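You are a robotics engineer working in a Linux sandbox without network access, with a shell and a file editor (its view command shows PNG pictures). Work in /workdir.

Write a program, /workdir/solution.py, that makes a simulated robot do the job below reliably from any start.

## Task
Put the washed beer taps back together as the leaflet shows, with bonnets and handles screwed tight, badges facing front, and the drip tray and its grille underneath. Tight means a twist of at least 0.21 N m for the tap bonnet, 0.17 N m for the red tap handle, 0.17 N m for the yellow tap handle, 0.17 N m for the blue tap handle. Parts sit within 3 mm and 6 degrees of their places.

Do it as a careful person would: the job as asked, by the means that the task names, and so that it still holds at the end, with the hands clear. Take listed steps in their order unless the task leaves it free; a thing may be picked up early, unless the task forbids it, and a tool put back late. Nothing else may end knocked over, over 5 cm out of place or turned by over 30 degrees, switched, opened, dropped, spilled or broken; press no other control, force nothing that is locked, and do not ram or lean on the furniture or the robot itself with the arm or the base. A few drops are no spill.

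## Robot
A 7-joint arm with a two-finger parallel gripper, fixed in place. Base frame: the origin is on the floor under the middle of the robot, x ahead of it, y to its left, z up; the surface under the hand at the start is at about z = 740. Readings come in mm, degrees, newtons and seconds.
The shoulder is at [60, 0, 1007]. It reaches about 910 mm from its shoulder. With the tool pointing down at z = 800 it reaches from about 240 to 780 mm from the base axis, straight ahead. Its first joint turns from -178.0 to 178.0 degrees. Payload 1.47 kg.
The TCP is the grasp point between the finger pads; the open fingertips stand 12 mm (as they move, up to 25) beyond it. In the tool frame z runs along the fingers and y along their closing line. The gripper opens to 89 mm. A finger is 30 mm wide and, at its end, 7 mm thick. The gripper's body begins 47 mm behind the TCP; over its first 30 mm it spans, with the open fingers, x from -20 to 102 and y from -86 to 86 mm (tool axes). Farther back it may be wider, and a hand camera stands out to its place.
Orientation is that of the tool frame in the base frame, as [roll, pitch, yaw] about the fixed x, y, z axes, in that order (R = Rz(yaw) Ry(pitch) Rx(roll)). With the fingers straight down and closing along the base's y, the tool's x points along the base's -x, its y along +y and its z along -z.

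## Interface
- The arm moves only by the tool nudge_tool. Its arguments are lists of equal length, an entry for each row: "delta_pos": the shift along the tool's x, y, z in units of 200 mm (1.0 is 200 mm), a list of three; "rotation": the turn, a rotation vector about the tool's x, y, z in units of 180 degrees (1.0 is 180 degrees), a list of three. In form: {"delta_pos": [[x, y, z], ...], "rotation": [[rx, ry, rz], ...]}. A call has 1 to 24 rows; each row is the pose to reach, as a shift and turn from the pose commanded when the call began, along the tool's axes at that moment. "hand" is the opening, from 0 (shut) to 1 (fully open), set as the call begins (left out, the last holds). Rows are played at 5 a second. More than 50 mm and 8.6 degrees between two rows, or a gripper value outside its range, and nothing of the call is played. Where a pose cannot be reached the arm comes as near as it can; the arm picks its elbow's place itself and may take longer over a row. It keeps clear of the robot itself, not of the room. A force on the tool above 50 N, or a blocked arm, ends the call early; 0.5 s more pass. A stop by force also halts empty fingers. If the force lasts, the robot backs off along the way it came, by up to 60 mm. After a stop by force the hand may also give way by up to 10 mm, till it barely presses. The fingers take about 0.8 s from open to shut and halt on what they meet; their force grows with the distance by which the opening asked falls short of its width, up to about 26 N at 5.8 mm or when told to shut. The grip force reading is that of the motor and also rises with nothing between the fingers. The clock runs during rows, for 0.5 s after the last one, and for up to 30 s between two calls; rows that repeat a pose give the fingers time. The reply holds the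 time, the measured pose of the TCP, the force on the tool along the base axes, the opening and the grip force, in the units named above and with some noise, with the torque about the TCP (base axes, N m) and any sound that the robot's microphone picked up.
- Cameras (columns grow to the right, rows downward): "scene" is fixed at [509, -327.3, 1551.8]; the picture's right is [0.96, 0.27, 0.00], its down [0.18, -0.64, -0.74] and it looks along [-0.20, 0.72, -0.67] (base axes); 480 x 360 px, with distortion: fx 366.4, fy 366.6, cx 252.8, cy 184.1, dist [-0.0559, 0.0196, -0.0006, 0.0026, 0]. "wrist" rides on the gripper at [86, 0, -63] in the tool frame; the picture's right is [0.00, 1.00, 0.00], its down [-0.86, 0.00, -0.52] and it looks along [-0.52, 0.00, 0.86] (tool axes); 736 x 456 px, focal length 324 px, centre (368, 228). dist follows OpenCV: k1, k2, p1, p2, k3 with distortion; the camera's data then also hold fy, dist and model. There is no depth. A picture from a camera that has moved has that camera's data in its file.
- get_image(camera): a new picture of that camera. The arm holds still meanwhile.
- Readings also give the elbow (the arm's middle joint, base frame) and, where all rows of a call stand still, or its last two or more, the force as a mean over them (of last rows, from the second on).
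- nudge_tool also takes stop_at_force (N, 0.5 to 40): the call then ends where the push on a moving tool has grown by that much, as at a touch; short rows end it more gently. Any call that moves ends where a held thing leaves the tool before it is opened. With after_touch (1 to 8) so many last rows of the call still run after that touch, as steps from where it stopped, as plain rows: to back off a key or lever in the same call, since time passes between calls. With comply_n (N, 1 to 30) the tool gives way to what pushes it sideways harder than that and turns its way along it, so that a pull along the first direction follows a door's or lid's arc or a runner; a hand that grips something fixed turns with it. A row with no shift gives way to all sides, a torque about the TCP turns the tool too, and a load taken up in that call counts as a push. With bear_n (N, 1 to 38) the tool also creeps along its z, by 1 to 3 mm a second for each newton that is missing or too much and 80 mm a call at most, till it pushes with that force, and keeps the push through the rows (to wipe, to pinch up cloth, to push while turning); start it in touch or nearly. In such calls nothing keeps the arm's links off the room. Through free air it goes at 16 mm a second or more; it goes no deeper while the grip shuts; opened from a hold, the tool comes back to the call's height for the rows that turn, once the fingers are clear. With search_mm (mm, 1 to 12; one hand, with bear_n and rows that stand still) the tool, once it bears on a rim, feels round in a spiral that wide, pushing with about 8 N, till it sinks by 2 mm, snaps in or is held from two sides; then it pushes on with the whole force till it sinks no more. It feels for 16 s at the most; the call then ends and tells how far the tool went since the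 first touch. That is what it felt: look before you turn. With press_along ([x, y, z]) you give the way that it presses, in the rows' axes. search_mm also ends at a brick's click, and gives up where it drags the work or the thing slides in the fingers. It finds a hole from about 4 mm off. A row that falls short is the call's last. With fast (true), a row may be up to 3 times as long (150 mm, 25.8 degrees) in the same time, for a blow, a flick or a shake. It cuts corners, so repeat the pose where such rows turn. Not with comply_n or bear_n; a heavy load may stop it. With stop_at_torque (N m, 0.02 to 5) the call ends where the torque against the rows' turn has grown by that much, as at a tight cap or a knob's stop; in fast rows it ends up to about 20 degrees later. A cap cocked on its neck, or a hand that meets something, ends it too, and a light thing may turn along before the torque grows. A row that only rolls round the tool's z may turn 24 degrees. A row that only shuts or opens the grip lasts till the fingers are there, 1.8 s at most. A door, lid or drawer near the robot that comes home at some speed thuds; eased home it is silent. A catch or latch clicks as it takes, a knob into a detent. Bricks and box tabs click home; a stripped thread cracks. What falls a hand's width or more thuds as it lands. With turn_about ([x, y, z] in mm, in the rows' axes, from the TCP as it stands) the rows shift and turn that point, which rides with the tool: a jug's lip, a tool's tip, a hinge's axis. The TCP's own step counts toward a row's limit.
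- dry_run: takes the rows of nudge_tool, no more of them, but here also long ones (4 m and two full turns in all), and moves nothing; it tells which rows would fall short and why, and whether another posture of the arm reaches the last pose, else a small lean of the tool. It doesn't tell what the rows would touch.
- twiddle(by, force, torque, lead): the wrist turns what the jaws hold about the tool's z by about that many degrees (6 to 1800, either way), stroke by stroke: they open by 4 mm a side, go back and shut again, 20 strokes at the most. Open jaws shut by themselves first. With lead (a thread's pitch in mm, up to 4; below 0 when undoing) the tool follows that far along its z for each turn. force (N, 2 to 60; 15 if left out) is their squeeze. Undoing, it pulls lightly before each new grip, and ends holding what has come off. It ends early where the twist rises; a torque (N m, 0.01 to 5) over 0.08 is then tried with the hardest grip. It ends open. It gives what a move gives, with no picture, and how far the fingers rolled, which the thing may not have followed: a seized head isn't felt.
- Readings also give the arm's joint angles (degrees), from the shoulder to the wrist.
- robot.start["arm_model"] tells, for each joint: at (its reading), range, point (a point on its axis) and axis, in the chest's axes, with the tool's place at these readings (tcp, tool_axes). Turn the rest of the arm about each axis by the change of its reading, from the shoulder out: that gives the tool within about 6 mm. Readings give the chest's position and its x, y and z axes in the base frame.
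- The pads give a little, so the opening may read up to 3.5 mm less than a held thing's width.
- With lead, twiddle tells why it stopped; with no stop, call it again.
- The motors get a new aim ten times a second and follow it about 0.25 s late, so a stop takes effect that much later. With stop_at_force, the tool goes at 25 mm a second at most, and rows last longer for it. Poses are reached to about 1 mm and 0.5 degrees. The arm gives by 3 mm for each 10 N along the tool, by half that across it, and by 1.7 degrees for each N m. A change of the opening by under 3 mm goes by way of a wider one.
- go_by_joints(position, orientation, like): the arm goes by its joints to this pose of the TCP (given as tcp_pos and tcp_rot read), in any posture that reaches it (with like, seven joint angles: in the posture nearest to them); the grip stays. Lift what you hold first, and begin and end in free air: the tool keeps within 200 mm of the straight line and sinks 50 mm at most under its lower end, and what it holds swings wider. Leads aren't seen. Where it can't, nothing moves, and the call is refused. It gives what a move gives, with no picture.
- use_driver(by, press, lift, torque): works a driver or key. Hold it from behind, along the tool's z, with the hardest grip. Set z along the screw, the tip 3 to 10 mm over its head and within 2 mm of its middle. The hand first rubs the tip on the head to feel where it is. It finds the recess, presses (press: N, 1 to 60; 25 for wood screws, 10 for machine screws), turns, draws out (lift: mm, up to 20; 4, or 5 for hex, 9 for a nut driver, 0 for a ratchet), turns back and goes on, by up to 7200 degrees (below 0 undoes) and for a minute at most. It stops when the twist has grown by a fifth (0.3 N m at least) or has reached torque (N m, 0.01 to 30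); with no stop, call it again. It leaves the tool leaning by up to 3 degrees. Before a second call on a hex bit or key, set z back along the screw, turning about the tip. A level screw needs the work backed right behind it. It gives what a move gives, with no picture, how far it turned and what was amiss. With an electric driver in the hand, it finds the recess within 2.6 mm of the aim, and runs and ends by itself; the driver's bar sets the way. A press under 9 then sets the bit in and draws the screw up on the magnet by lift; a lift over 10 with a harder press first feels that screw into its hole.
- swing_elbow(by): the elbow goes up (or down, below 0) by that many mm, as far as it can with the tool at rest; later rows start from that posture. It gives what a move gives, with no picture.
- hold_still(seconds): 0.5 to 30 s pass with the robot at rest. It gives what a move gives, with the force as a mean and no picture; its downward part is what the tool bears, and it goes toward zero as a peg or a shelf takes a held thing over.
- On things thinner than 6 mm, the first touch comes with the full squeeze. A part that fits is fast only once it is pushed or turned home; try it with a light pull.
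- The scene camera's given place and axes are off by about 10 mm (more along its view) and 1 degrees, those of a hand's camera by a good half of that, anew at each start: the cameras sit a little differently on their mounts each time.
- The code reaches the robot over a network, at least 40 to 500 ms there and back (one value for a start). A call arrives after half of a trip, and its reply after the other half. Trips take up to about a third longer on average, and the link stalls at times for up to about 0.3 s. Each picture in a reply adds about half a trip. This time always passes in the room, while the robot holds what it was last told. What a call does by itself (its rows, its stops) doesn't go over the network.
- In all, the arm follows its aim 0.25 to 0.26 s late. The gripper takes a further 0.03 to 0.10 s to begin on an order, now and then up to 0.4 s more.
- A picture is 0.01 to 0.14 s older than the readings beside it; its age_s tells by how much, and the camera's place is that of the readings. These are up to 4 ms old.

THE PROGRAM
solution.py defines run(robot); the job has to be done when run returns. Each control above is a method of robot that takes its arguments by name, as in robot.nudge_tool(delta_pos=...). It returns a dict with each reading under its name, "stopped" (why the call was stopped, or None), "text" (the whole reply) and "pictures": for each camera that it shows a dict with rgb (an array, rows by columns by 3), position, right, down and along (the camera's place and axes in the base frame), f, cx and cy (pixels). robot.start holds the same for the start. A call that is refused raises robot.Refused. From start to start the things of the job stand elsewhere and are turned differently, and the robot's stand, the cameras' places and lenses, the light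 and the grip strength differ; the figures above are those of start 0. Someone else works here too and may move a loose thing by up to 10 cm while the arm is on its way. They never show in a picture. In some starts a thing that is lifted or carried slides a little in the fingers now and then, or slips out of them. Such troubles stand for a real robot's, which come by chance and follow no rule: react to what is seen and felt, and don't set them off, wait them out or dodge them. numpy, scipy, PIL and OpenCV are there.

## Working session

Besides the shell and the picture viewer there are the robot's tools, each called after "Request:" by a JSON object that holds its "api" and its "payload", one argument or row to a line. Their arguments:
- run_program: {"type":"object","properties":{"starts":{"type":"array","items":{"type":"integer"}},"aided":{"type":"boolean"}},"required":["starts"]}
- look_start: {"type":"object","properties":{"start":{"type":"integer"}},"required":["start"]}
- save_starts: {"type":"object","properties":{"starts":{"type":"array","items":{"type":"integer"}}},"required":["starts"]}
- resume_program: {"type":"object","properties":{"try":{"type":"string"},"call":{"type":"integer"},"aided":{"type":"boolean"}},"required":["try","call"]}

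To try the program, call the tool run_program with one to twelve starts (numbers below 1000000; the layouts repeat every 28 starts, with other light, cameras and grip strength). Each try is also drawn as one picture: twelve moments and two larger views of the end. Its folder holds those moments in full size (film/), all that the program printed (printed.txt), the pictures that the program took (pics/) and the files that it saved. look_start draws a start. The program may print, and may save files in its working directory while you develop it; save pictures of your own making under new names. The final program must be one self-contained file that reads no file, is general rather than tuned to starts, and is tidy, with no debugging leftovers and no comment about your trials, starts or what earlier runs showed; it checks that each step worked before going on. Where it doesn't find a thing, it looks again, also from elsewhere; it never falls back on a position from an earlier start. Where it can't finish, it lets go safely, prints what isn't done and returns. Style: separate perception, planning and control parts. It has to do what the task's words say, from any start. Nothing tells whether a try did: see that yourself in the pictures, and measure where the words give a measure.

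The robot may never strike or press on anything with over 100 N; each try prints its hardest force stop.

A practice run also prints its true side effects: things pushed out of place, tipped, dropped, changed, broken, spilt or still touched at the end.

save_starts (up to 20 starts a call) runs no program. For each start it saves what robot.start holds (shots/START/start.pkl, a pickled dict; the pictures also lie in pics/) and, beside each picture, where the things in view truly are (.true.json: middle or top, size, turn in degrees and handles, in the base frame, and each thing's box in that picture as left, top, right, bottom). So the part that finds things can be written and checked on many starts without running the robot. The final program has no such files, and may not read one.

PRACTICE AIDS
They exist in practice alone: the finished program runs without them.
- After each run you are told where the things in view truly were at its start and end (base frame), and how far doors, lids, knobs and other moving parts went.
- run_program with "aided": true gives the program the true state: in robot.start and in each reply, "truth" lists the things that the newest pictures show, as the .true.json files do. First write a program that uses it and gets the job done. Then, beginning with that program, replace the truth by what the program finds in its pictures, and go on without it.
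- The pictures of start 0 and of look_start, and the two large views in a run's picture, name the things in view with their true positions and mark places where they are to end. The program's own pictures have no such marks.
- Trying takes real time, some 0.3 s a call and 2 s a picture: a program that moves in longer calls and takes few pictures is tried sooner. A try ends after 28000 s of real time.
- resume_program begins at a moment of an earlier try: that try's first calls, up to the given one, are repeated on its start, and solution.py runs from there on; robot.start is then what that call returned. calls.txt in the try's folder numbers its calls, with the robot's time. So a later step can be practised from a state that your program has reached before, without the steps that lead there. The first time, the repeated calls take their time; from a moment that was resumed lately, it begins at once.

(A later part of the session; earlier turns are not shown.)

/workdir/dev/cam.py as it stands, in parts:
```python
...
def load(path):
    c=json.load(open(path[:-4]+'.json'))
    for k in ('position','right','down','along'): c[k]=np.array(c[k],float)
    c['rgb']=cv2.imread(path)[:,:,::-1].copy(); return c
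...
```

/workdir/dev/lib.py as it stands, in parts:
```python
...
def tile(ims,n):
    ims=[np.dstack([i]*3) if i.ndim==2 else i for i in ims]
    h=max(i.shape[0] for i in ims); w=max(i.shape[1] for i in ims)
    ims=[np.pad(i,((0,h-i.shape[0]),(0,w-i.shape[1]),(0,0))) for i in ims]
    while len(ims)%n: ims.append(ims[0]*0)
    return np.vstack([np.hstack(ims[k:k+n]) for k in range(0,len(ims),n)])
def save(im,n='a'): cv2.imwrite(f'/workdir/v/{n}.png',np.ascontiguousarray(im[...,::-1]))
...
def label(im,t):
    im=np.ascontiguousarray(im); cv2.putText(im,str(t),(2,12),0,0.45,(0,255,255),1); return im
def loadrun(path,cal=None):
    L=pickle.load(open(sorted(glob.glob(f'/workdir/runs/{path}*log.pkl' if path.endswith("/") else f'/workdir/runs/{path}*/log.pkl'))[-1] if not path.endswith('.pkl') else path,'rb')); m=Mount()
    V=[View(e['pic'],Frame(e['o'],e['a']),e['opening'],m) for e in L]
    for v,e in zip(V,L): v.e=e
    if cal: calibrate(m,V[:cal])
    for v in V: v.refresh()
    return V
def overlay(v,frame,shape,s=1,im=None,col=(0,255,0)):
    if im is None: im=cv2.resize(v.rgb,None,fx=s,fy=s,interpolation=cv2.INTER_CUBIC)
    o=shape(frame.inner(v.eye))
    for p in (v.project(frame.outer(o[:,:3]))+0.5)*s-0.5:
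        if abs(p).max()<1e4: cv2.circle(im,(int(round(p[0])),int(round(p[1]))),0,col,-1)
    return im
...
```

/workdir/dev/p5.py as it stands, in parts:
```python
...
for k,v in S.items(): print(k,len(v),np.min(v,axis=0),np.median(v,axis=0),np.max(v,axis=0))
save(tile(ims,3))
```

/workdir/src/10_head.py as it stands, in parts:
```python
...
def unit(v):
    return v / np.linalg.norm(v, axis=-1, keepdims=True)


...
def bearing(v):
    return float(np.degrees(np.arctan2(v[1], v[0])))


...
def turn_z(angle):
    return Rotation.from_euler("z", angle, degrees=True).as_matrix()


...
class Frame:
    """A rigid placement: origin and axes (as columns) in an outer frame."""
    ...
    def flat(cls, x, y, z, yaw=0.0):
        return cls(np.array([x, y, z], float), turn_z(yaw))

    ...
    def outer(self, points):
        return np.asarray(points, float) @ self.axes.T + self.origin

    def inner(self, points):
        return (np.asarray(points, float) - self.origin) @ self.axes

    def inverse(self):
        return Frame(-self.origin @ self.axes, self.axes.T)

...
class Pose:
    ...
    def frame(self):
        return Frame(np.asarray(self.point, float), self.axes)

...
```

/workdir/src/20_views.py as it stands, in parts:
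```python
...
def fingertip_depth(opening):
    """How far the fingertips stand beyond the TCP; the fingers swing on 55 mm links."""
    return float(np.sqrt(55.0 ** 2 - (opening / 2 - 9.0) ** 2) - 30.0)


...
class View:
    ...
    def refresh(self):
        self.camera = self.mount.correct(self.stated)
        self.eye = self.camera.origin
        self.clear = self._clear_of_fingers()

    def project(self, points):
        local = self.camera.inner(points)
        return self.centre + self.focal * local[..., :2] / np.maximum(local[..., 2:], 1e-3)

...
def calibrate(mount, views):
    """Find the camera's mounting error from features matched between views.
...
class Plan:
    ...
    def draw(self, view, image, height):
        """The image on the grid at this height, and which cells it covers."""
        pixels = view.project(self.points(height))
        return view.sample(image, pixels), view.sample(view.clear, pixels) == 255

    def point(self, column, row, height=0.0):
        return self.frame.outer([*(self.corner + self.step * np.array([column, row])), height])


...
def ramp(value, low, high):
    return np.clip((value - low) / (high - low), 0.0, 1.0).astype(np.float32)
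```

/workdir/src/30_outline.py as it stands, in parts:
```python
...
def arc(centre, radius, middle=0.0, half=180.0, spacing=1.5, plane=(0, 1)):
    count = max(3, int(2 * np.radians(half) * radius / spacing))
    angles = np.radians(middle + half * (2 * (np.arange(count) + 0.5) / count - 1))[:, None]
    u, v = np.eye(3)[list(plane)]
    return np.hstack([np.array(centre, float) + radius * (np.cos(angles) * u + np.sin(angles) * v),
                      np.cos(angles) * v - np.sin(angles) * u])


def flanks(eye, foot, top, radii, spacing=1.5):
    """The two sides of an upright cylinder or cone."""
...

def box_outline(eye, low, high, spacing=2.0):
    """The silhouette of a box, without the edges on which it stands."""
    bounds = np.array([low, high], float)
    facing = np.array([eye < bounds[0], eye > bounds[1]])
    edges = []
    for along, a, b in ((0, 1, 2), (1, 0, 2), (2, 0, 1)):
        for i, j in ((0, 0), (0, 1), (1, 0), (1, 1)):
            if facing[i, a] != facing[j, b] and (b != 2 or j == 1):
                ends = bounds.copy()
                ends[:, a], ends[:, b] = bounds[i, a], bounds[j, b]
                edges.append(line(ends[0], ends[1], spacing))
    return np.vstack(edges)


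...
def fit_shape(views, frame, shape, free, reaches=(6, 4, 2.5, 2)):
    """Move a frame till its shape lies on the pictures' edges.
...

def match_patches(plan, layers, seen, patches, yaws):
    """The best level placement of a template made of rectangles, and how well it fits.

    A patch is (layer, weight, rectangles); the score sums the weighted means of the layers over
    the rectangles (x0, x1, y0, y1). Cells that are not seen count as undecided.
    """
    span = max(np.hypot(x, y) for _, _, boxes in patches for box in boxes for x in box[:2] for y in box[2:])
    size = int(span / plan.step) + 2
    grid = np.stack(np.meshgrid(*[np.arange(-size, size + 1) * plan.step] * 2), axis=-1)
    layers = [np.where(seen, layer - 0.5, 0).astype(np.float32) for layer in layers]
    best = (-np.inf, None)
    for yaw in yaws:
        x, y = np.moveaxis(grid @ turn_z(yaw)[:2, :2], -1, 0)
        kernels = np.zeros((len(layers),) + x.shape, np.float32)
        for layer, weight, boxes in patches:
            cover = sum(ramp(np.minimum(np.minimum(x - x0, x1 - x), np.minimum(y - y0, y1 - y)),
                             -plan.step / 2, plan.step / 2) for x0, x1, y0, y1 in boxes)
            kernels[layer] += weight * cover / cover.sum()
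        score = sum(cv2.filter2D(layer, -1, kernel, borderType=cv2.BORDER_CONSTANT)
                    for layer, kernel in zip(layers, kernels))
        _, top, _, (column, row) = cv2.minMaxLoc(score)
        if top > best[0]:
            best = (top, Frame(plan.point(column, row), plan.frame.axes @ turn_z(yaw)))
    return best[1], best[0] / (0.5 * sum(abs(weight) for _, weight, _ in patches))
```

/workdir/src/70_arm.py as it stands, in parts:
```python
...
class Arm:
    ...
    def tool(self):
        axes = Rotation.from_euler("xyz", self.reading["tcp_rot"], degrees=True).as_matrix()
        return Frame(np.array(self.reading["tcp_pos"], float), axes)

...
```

View /workdir/v/a.png

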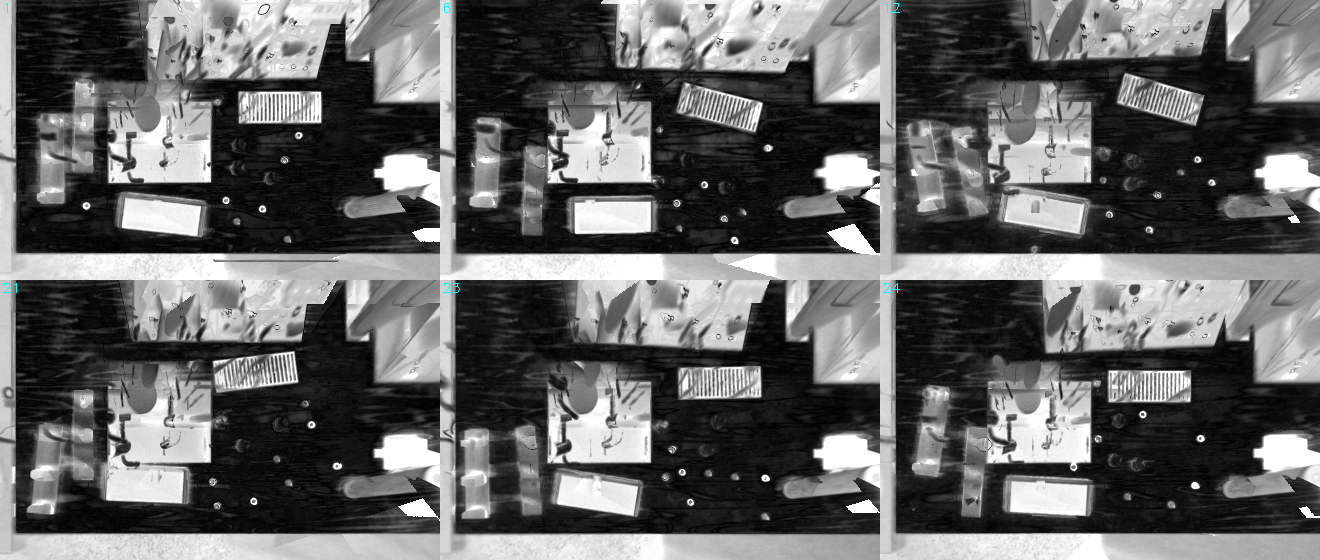

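```bash
cd /workdir; cat > dev/p6.py <<'E'
exec(open('/workdir/dev/lib.py').read())
for r in ('010_start4','011_start4','013_start32','015_start32','017_start32','006_start4'):
    try:
        V=loadrun(r+'/'); print(r,[(k,v.e['tag']) for k,v in enumerate(V) if v.e['tag']!='s'][:60])
    except Exception as e: print(r,e)
E
python3 dev/p6.py
```

```text
010_start4 [(0, 'hover'), (1, 'held'), (2, 'over'), (3, 'in'), (4, 'after'), (5, 'hover'), (6, 'held'), (7, 'over'), (8, 'in'), (9, 'after')]
011_start4 [(0, 'hover'), (1, 'held'), (2, 'over'), (3, 'in'), (4, 'after'), (5, 'hover'), (6, 'held'), (7, 'over'), (8, 'in'), (9, 'after'), (10, 'hover'), (11, 'held'), (12, 'over'), (13, 'in'), (14, 'tw'), (15, 'tw')]
013_start32 list index out of range
015_start32 [(0, 'hover'), (1, 'held'), (2, 'over'), (3, 'in'), (4, 'after'), (5, 'hover'), (6, 'hover'), (7, 'hover'), (8, 'held'), (9, 'over'), (10, 'in'), (11, 'after'), (12, 'hover'), (13, 'held'), (14, 'over'), (15, 'in'), (25, 'after'), (26, 'hover'), (27, 'held'), (28, 'over'), (29, 'in'), (30, 'after'), (31, 'hover')]
017_start32 [(0, 'hover'), (1, 'at'), (2, 'held'), (3, 'over'), (4, 'in'), (5, 'after'), (6, 'hover'), (7, 'at'), (8, 'held'), (9, 'over'), (10, 'in'), (11, 'after'), (12, 'hover'), (13, 'at'), (14, 'held'), (15, 'over'), (16, 'in'), (17, 'after'), (18, 'tray hover'), (19, 'tray held'), (20, 'tray over'), (21, 'tray set'), (22, 'pushed'), (23, 'grille hover'), (24, 'at'), (25, 'grille held'), (26, 'grille over'), (27, 'grille set'), (28, 'end')]
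006_start4 'pic'
```

```bash
cd /workdir; cat > dev/p6.py <<'E'
exec(open('/workdir/dev/lib.py').read())
V=loadrun('015_start32/'); W=loadrun('017_start32/')
ims=[label(cv2.resize(v.rgb[170:456,248:488],None,fx=1.3,fy=1.3,interpolation=cv2.INTER_CUBIC),v.e['tag']) for v in [V[k] for k in (0,1,2,3,4,7,9,12,13,14,26,28)]+[W[k] for k in (0,1,3,4,20,26)]]
save(tile(ims,6))
E
python3 dev/p6.py
```

```text
(no output)
```

View /workdir/v/a.png

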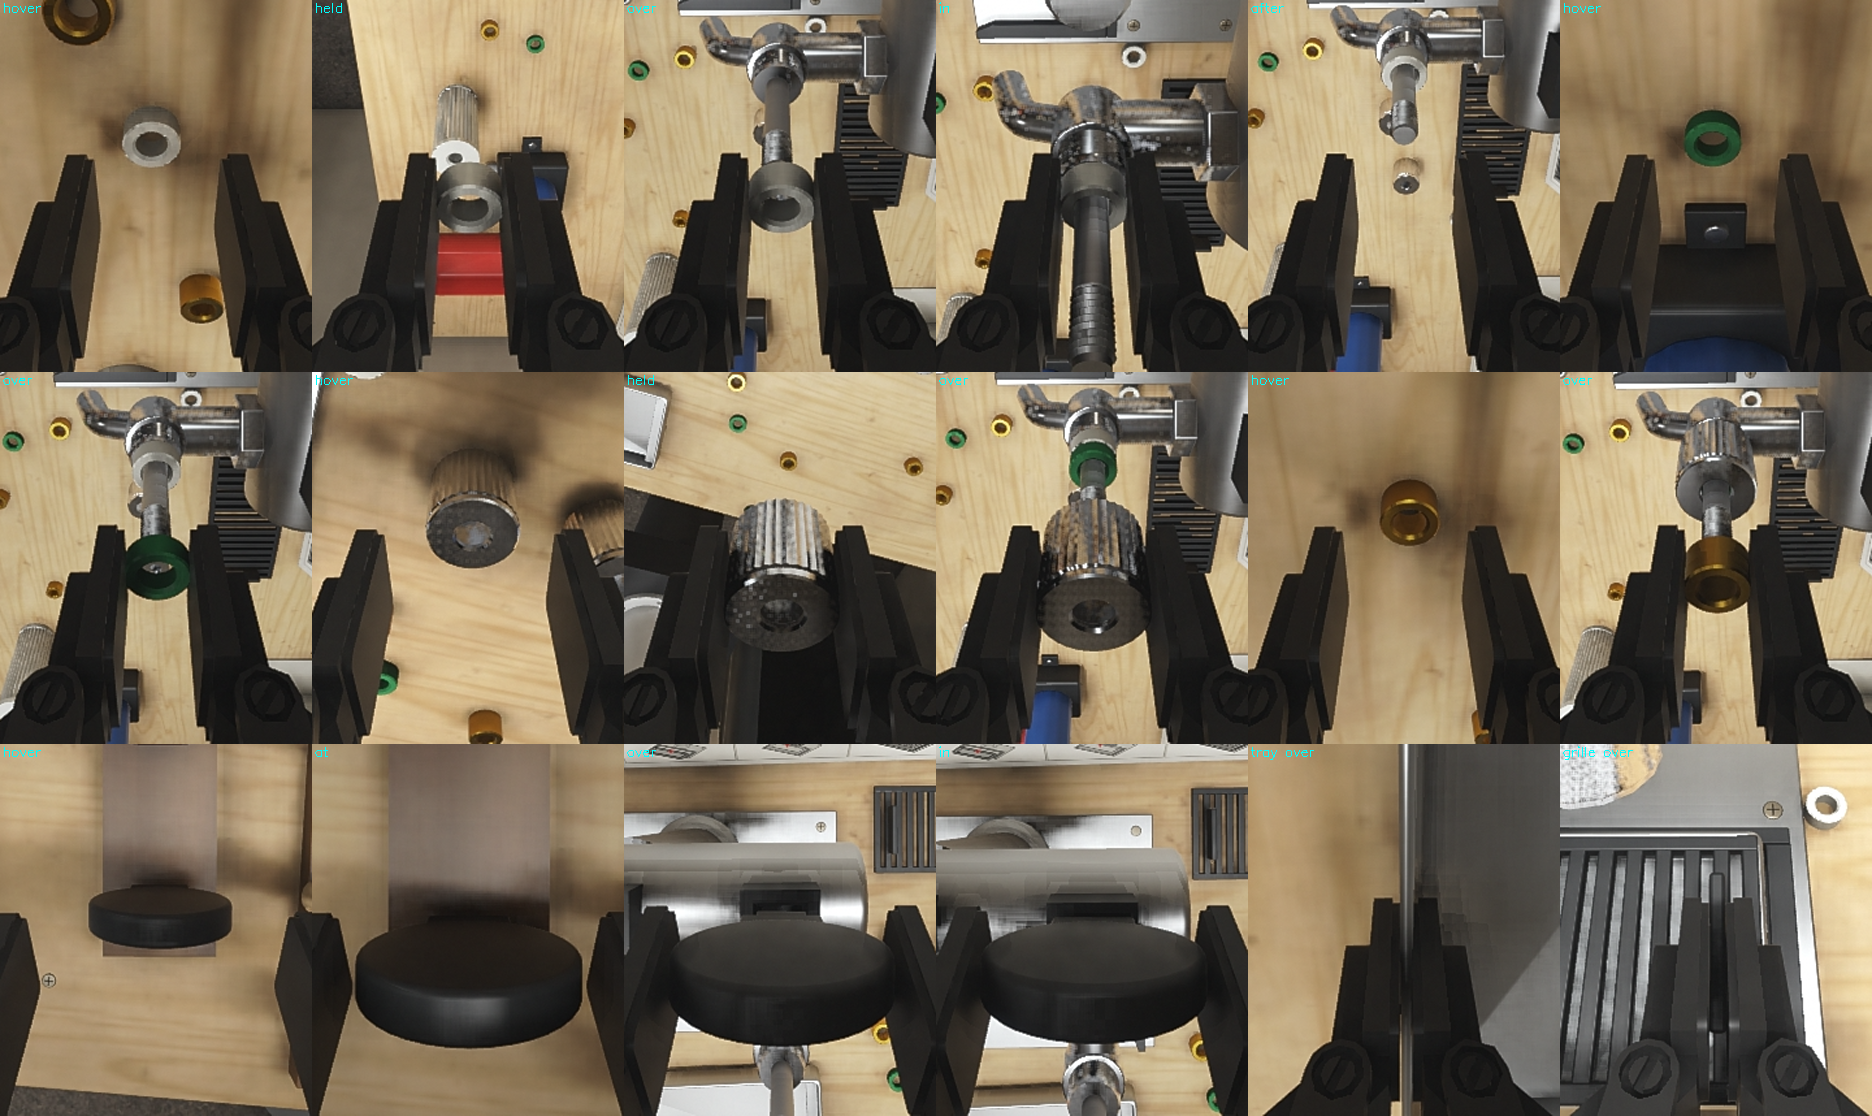

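```bash
cd /workdir; python3 - <<'E'
import re
p='src/30_outline.py'; s=open(p).read()
s=s.replace('''def box_outline(eye, low, high, spacing=2.0):
    """The silhouette of a box, without the edges on which it stands."""''','''def rounded_rim(eye, centre, radius, rounding, far=True):
    """The far or near half of a level, rounded edge, as it stands against the background."""
    rim = arc(centre, radius - rounding, bearing(eye - centre) + 180 * far, 85.0, spacing=1.0)
    normals = unit(np.cross(eye - rim[:, :3], rim[:, 3:]))
    outward = np.sign(np.sum(normals * (rim[:, :3] - centre), axis=1, keepdims=True))
    return np.hstack([rim[:, :3] + rounding * outward * normals, rim[:, 3:]])


def box_outline(eye, low, high, spacing=2.0, foot=False):
    """The silhouette of a box, with or without the edges on which it stands."""''')
s=s.replace("and (b != 2 or j == 1):","and (foot or b != 2 or j == 1):")
s=s.replace('''def match_patches(''','''def edge_field(view, plan, height):
    """A picture's edges on a plan, as doubled angles: which side is the lighter doesn't count."""
    image, seen = plan.draw(view, np.log(view.rgb.astype(np.float32) + 8), height)
    image = cv2.GaussianBlur(image, (0, 0), 0.8 / plan.step)
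    dx, dy = (cv2.Sobel(image, -1, *order, scale=0.125 / plan.step) for order in ((1, 0), (0, 1)))
    power = np.sum(dx * dx + dy * dy, axis=-1)
    weight = seen * ramp(np.sqrt(power), 0.02, 0.08) / (power + 1e-9)
    return np.sum(dx * dx - dy * dy, axis=-1) * weight, np.sum(2 * dx * dy, axis=-1) * weight


def edge_votes(field, plan, outline, yaw=0.0):
    """How well a level outline, turned by yaw, lies on a field's edges at each cell (up to 1)."""
    points, tangents = (outline.reshape(-1, 2, 3) @ turn_z(yaw).T).transpose(1, 0, 2)
    size = int(np.abs(points).max() / plan.step) + 3
    cells = points[:, :2] / plan.step + size
    doubled = 2 * np.arctan2(tangents[:, 1], tangents[:, 0])
    spread = np.maximum(1 - np.abs(cells[:, :, None] - np.arange(2 * size + 1)), 0)
    kernels = [(spread[:, 1].T * part(doubled)) @ spread[:, 0] / -len(cells) for part in (np.cos, np.sin)]
    return sum(cv2.filter2D(layer, -1, kernel, borderType=cv2.BORDER_CONSTANT)
               for layer, kernel in zip(field, kernels))


def best_views(scores, count):
    """The mean of each cell's best scores, so that views in which it is hidden don't count."""
    return np.sort(scores, axis=0)[-count:].mean(axis=0)


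def peaks(plan, score, least, gap, height=0.0):
    """The points and scores of a map's peaks, the best first."""
    score, found = score.astype(np.float32), []
    while score.max() >= least:
        _, top, _, cell = cv2.minMaxLoc(score)
        found.append((plan.point(*cell, height), top))
        cv2.circle(score, cell, int(gap / plan.step), -1.0, -1)
    return found


def match_patches(''')
open(p,'w').write(s)
E
cat > dev/p7.py <<'E'
exec(open('/workdir/dev/lib.py').read())
# radial edge profiles of parts in close views
V=loadrun('015_start32/'); print(calibrate(V[0].mount,[V[k] for k in (0,1,2,4,5,6,7,8,9,11,12,13,14,26,27,28,31)]),V[0].mount.error)
def turned(r,h,top,bore):
    def shape(eye):
        return np.vstack([rounded_rim(eye,np.array([0,0,h-top]),r,top),rounded_rim(eye,np.array([0,0,0.6]),r,0.6,far=False),flanks(eye,(0,0,1),(0,0,h-1.5),(r,r),1.0)])
    return shape
ims=[]
for k,name,r,h in ((0,'ball washer',9,10),(7,'seal ring',9,8),(12,'tap bonnet',15,30),(26,'brass collar',9,12)):
    v=V[k]; t=min((t for t in v.e['truth'] if t['name']==name),key=lambda t:np.linalg.norm(np.array(t['centre'][:2])-v.tool.origin[:2]))
    F=Frame.flat(*t['centre'][:2],740)
    for rr in (r-.5,r,r+.5):
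        G,s=fit_shape([v],F,turned(rr,h,0.8,5),'xy'); print(name,rr,t['centre'],G.origin,s)
    G,s=fit_shape([v],F,turned(r,h,0.8,5),'xy')
    for vv,GG in ((v,G),(V[k+1],V[k+1].tool@(Frame(np.array([*t['centre'][:2],740+1.5+fingertip_depth(2*r)+(10.5 if r>10 else 0)]),v.tool.axes).inverse()@F))):
        if vv is not v:
            G2,s=fit_shape([vv],GG,turned(r,h,0.8,5),'xyz'); print('   held',GG.inner(G2.origin),s); GG=G2
        sh=lambda e: np.vstack([turned(r,h,0.8,5)(e),arc((0,0,h),6)])
        im=overlay(vv,GG,sh,5); c=(vv.project(GG.outer((0,0,h/2)))*5).astype(int)
        ims.append(im[c[1]-230:c[1]+230,c[0]-230:c[0]+230])
save(tile(ims,4))
E
python3 dev/p7.py
```

```text
2744 [ -1.28  26.86 -51.89   0.6    0.09   0.33]
ball washer 8.5 [413.0, -134.0, 745.0] [ 412.34 -131.48  740.  ] 0.0
ball washer 9 [413.0, -134.0, 745.0] [ 417.01 -132.71  740.  ] 0.016129032258064516
ball washer 9.5 [413.0, -134.0, 745.0] [ 410.28 -137.14  740.  ] 0.0
   held [  0.23 -13.32 -17.84] 0.4782608695652174
seal ring 8.5 [489.0, -334.0, 744.0] [ 489.96 -334.73  740.  ] 0.18181818181818182
seal ring 9 [489.0, -334.0, 744.0] [ 490.37 -334.21  740.  ] 0.1724137931034483
seal ring 9.5 [489.0, -334.0, 744.0] [ 490.93 -334.83  740.  ] 0.18032786885245902
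   held [-2.79  7.33 10.28] 0.14285714285714285
tap bonnet 14.5 [546.0, -23.0, 755.0] [547.92 -21.49 740.  ] 0.014814814814814815
tap bonnet 15 [546.0, -23.0, 755.0] [548.34 -22.09 740.  ] 0.028985507246376812
tap bonnet 15.5 [546.0, -23.0, 755.0] [548.95 -21.63 740.  ] 0.02127659574468085
   held [ 7.02  6.5  14.58] 0.2826086956521739
brass collar 8.5 [393.0, -87.0, 746.0] [392.56 -88.94 740.  ] 0.0
brass collar 9 [393.0, -87.0, 746.0] [392.63 -88.44 740.  ] 0.0
brass collar 9.5 [393.0, -87.0, 746.0] [392.73 -87.95 740.  ] 0.0
   held [-1.74 -1.07  1.99] 0.13333333333333333
```

View /workdir/v/a.png

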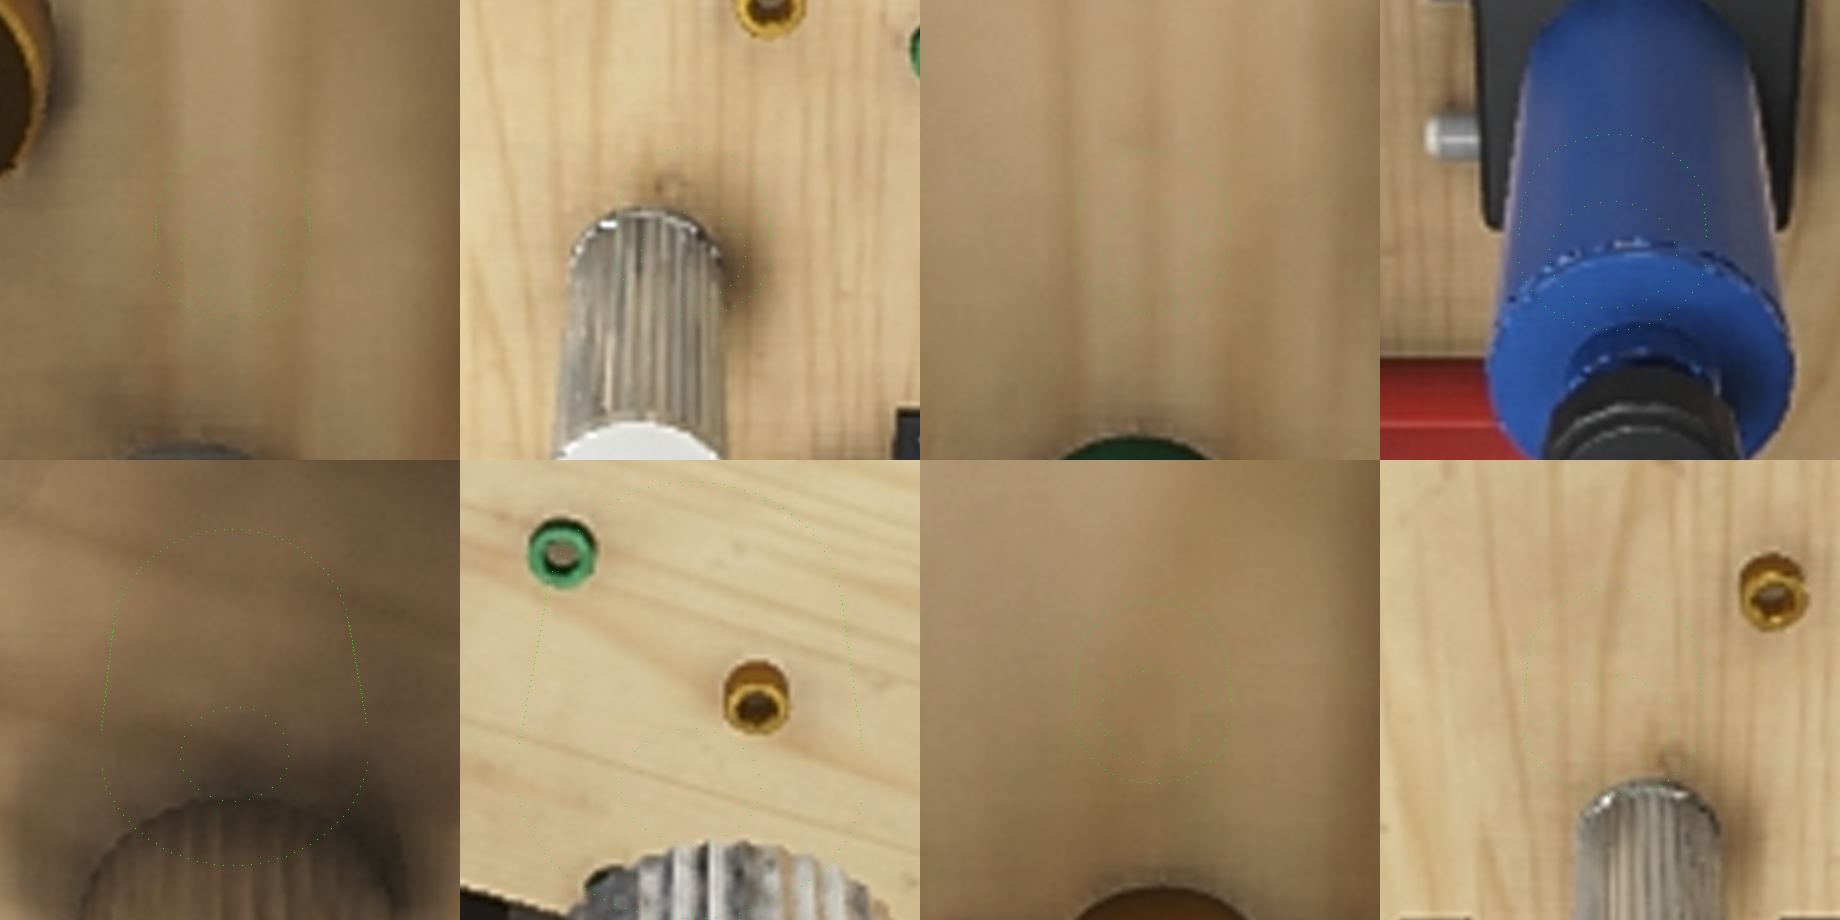

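```bash
cd /workdir; cat >> dev/lib.py <<'E'
def overlay(v,frame,shape,s=1,im=None,col=(0,255,0)):
    if im is None: im=cv2.resize(v.rgb,None,fx=s,fy=s,interpolation=cv2.INTER_CUBIC)
    o=shape(frame.inner(v.eye))
    for p in (v.project(frame.outer(o[:,:3]))+0.5)*s-0.5:
        if abs(p).max()<1e4: cv2.circle(im,(int(round(p[0])),int(round(p[1]))),int(s>2),col,-1)
    return im
def crop(im,c,h):
    im=np.pad(im,((h,h),(h,h),(0,0))); c=np.clip(np.array(c).astype(int),0,[im.shape[1]-2*h,im.shape[0]-2*h])
    return im[c[1]:c[1]+2*h,c[0]:c[0]+2*h]
E
python3 - <<'E'
s=open('/workdir/dev/p7.py').read()
s=s.replace("V=loadrun('015_start32/'); print(calibrate(V[0].mount,[V[k] for k in (0,1,2,4,5,6,7,8,9,11,12,13,14,26,27,28,31)]),V[0].mount.error)",
"V=loadrun('011_start4/'); V[0].mount.error=pickle.load(open('/workdir/dev/cache/4.pkl','rb'))[0]; [v.refresh() for v in V]; print(V[0].mount.error)")
s=s.replace("((0,'ball washer',9,10),(7,'seal ring',9,8),(12,'tap bonnet',15,30),(26,'brass collar',9,12))","((0,'ball washer',9,10),(5,'seal ring',9,8),(10,'tap bonnet',15,30))").replace("tile(ims,4)","tile(ims,3)").replace("im[c[1]-230:c[1]+230,c[0]-230:c[0]+230]","crop(im,c,280)")
open('/workdir/dev/p7.py','w').write(s)
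E
python3 dev/p7.py
```

```text
[-0.24 -0.63  6.21 -0.25 -0.48 -0.31]
ball washer 8.5 [413.0, -134.0, 745.0] [ 412.41 -135.37  740.  ] 0.5423728813559322
ball washer 9 [413.0, -134.0, 745.0] [ 412.99 -133.8   740.  ] 0.7096774193548387
ball washer 9.5 [413.0, -134.0, 745.0] [ 412.8  -134.08  740.  ] 0.8923076923076924
   held [0.17 2.19 2.43] 0.9642857142857143
seal ring 8.5 [483.0, -241.0, 744.0] [ 482.92 -240.06  740.  ] 0.4727272727272727
seal ring 9 [483.0, -241.0, 744.0] [ 483.07 -240.91  740.  ] 0.6551724137931034
seal ring 9.5 [483.0, -241.0, 744.0] [ 483.4  -241.03  740.  ] 1.0
   held [0. 0. 0.] 0.0
tap bonnet 14.5 [546.0, -23.0, 755.0] [546.33 -23.21 740.  ] 0.674074074074074
tap bonnet 15 [546.0, -23.0, 755.0] [546.41 -23.72 740.  ] 0.7391304347826086
tap bonnet 15.5 [546.0, -23.0, 755.0] [545.45 -23.84 740.  ] 0.5815602836879432
   held [-0.46 -0.36 -0.52] 0.9365079365079365
```

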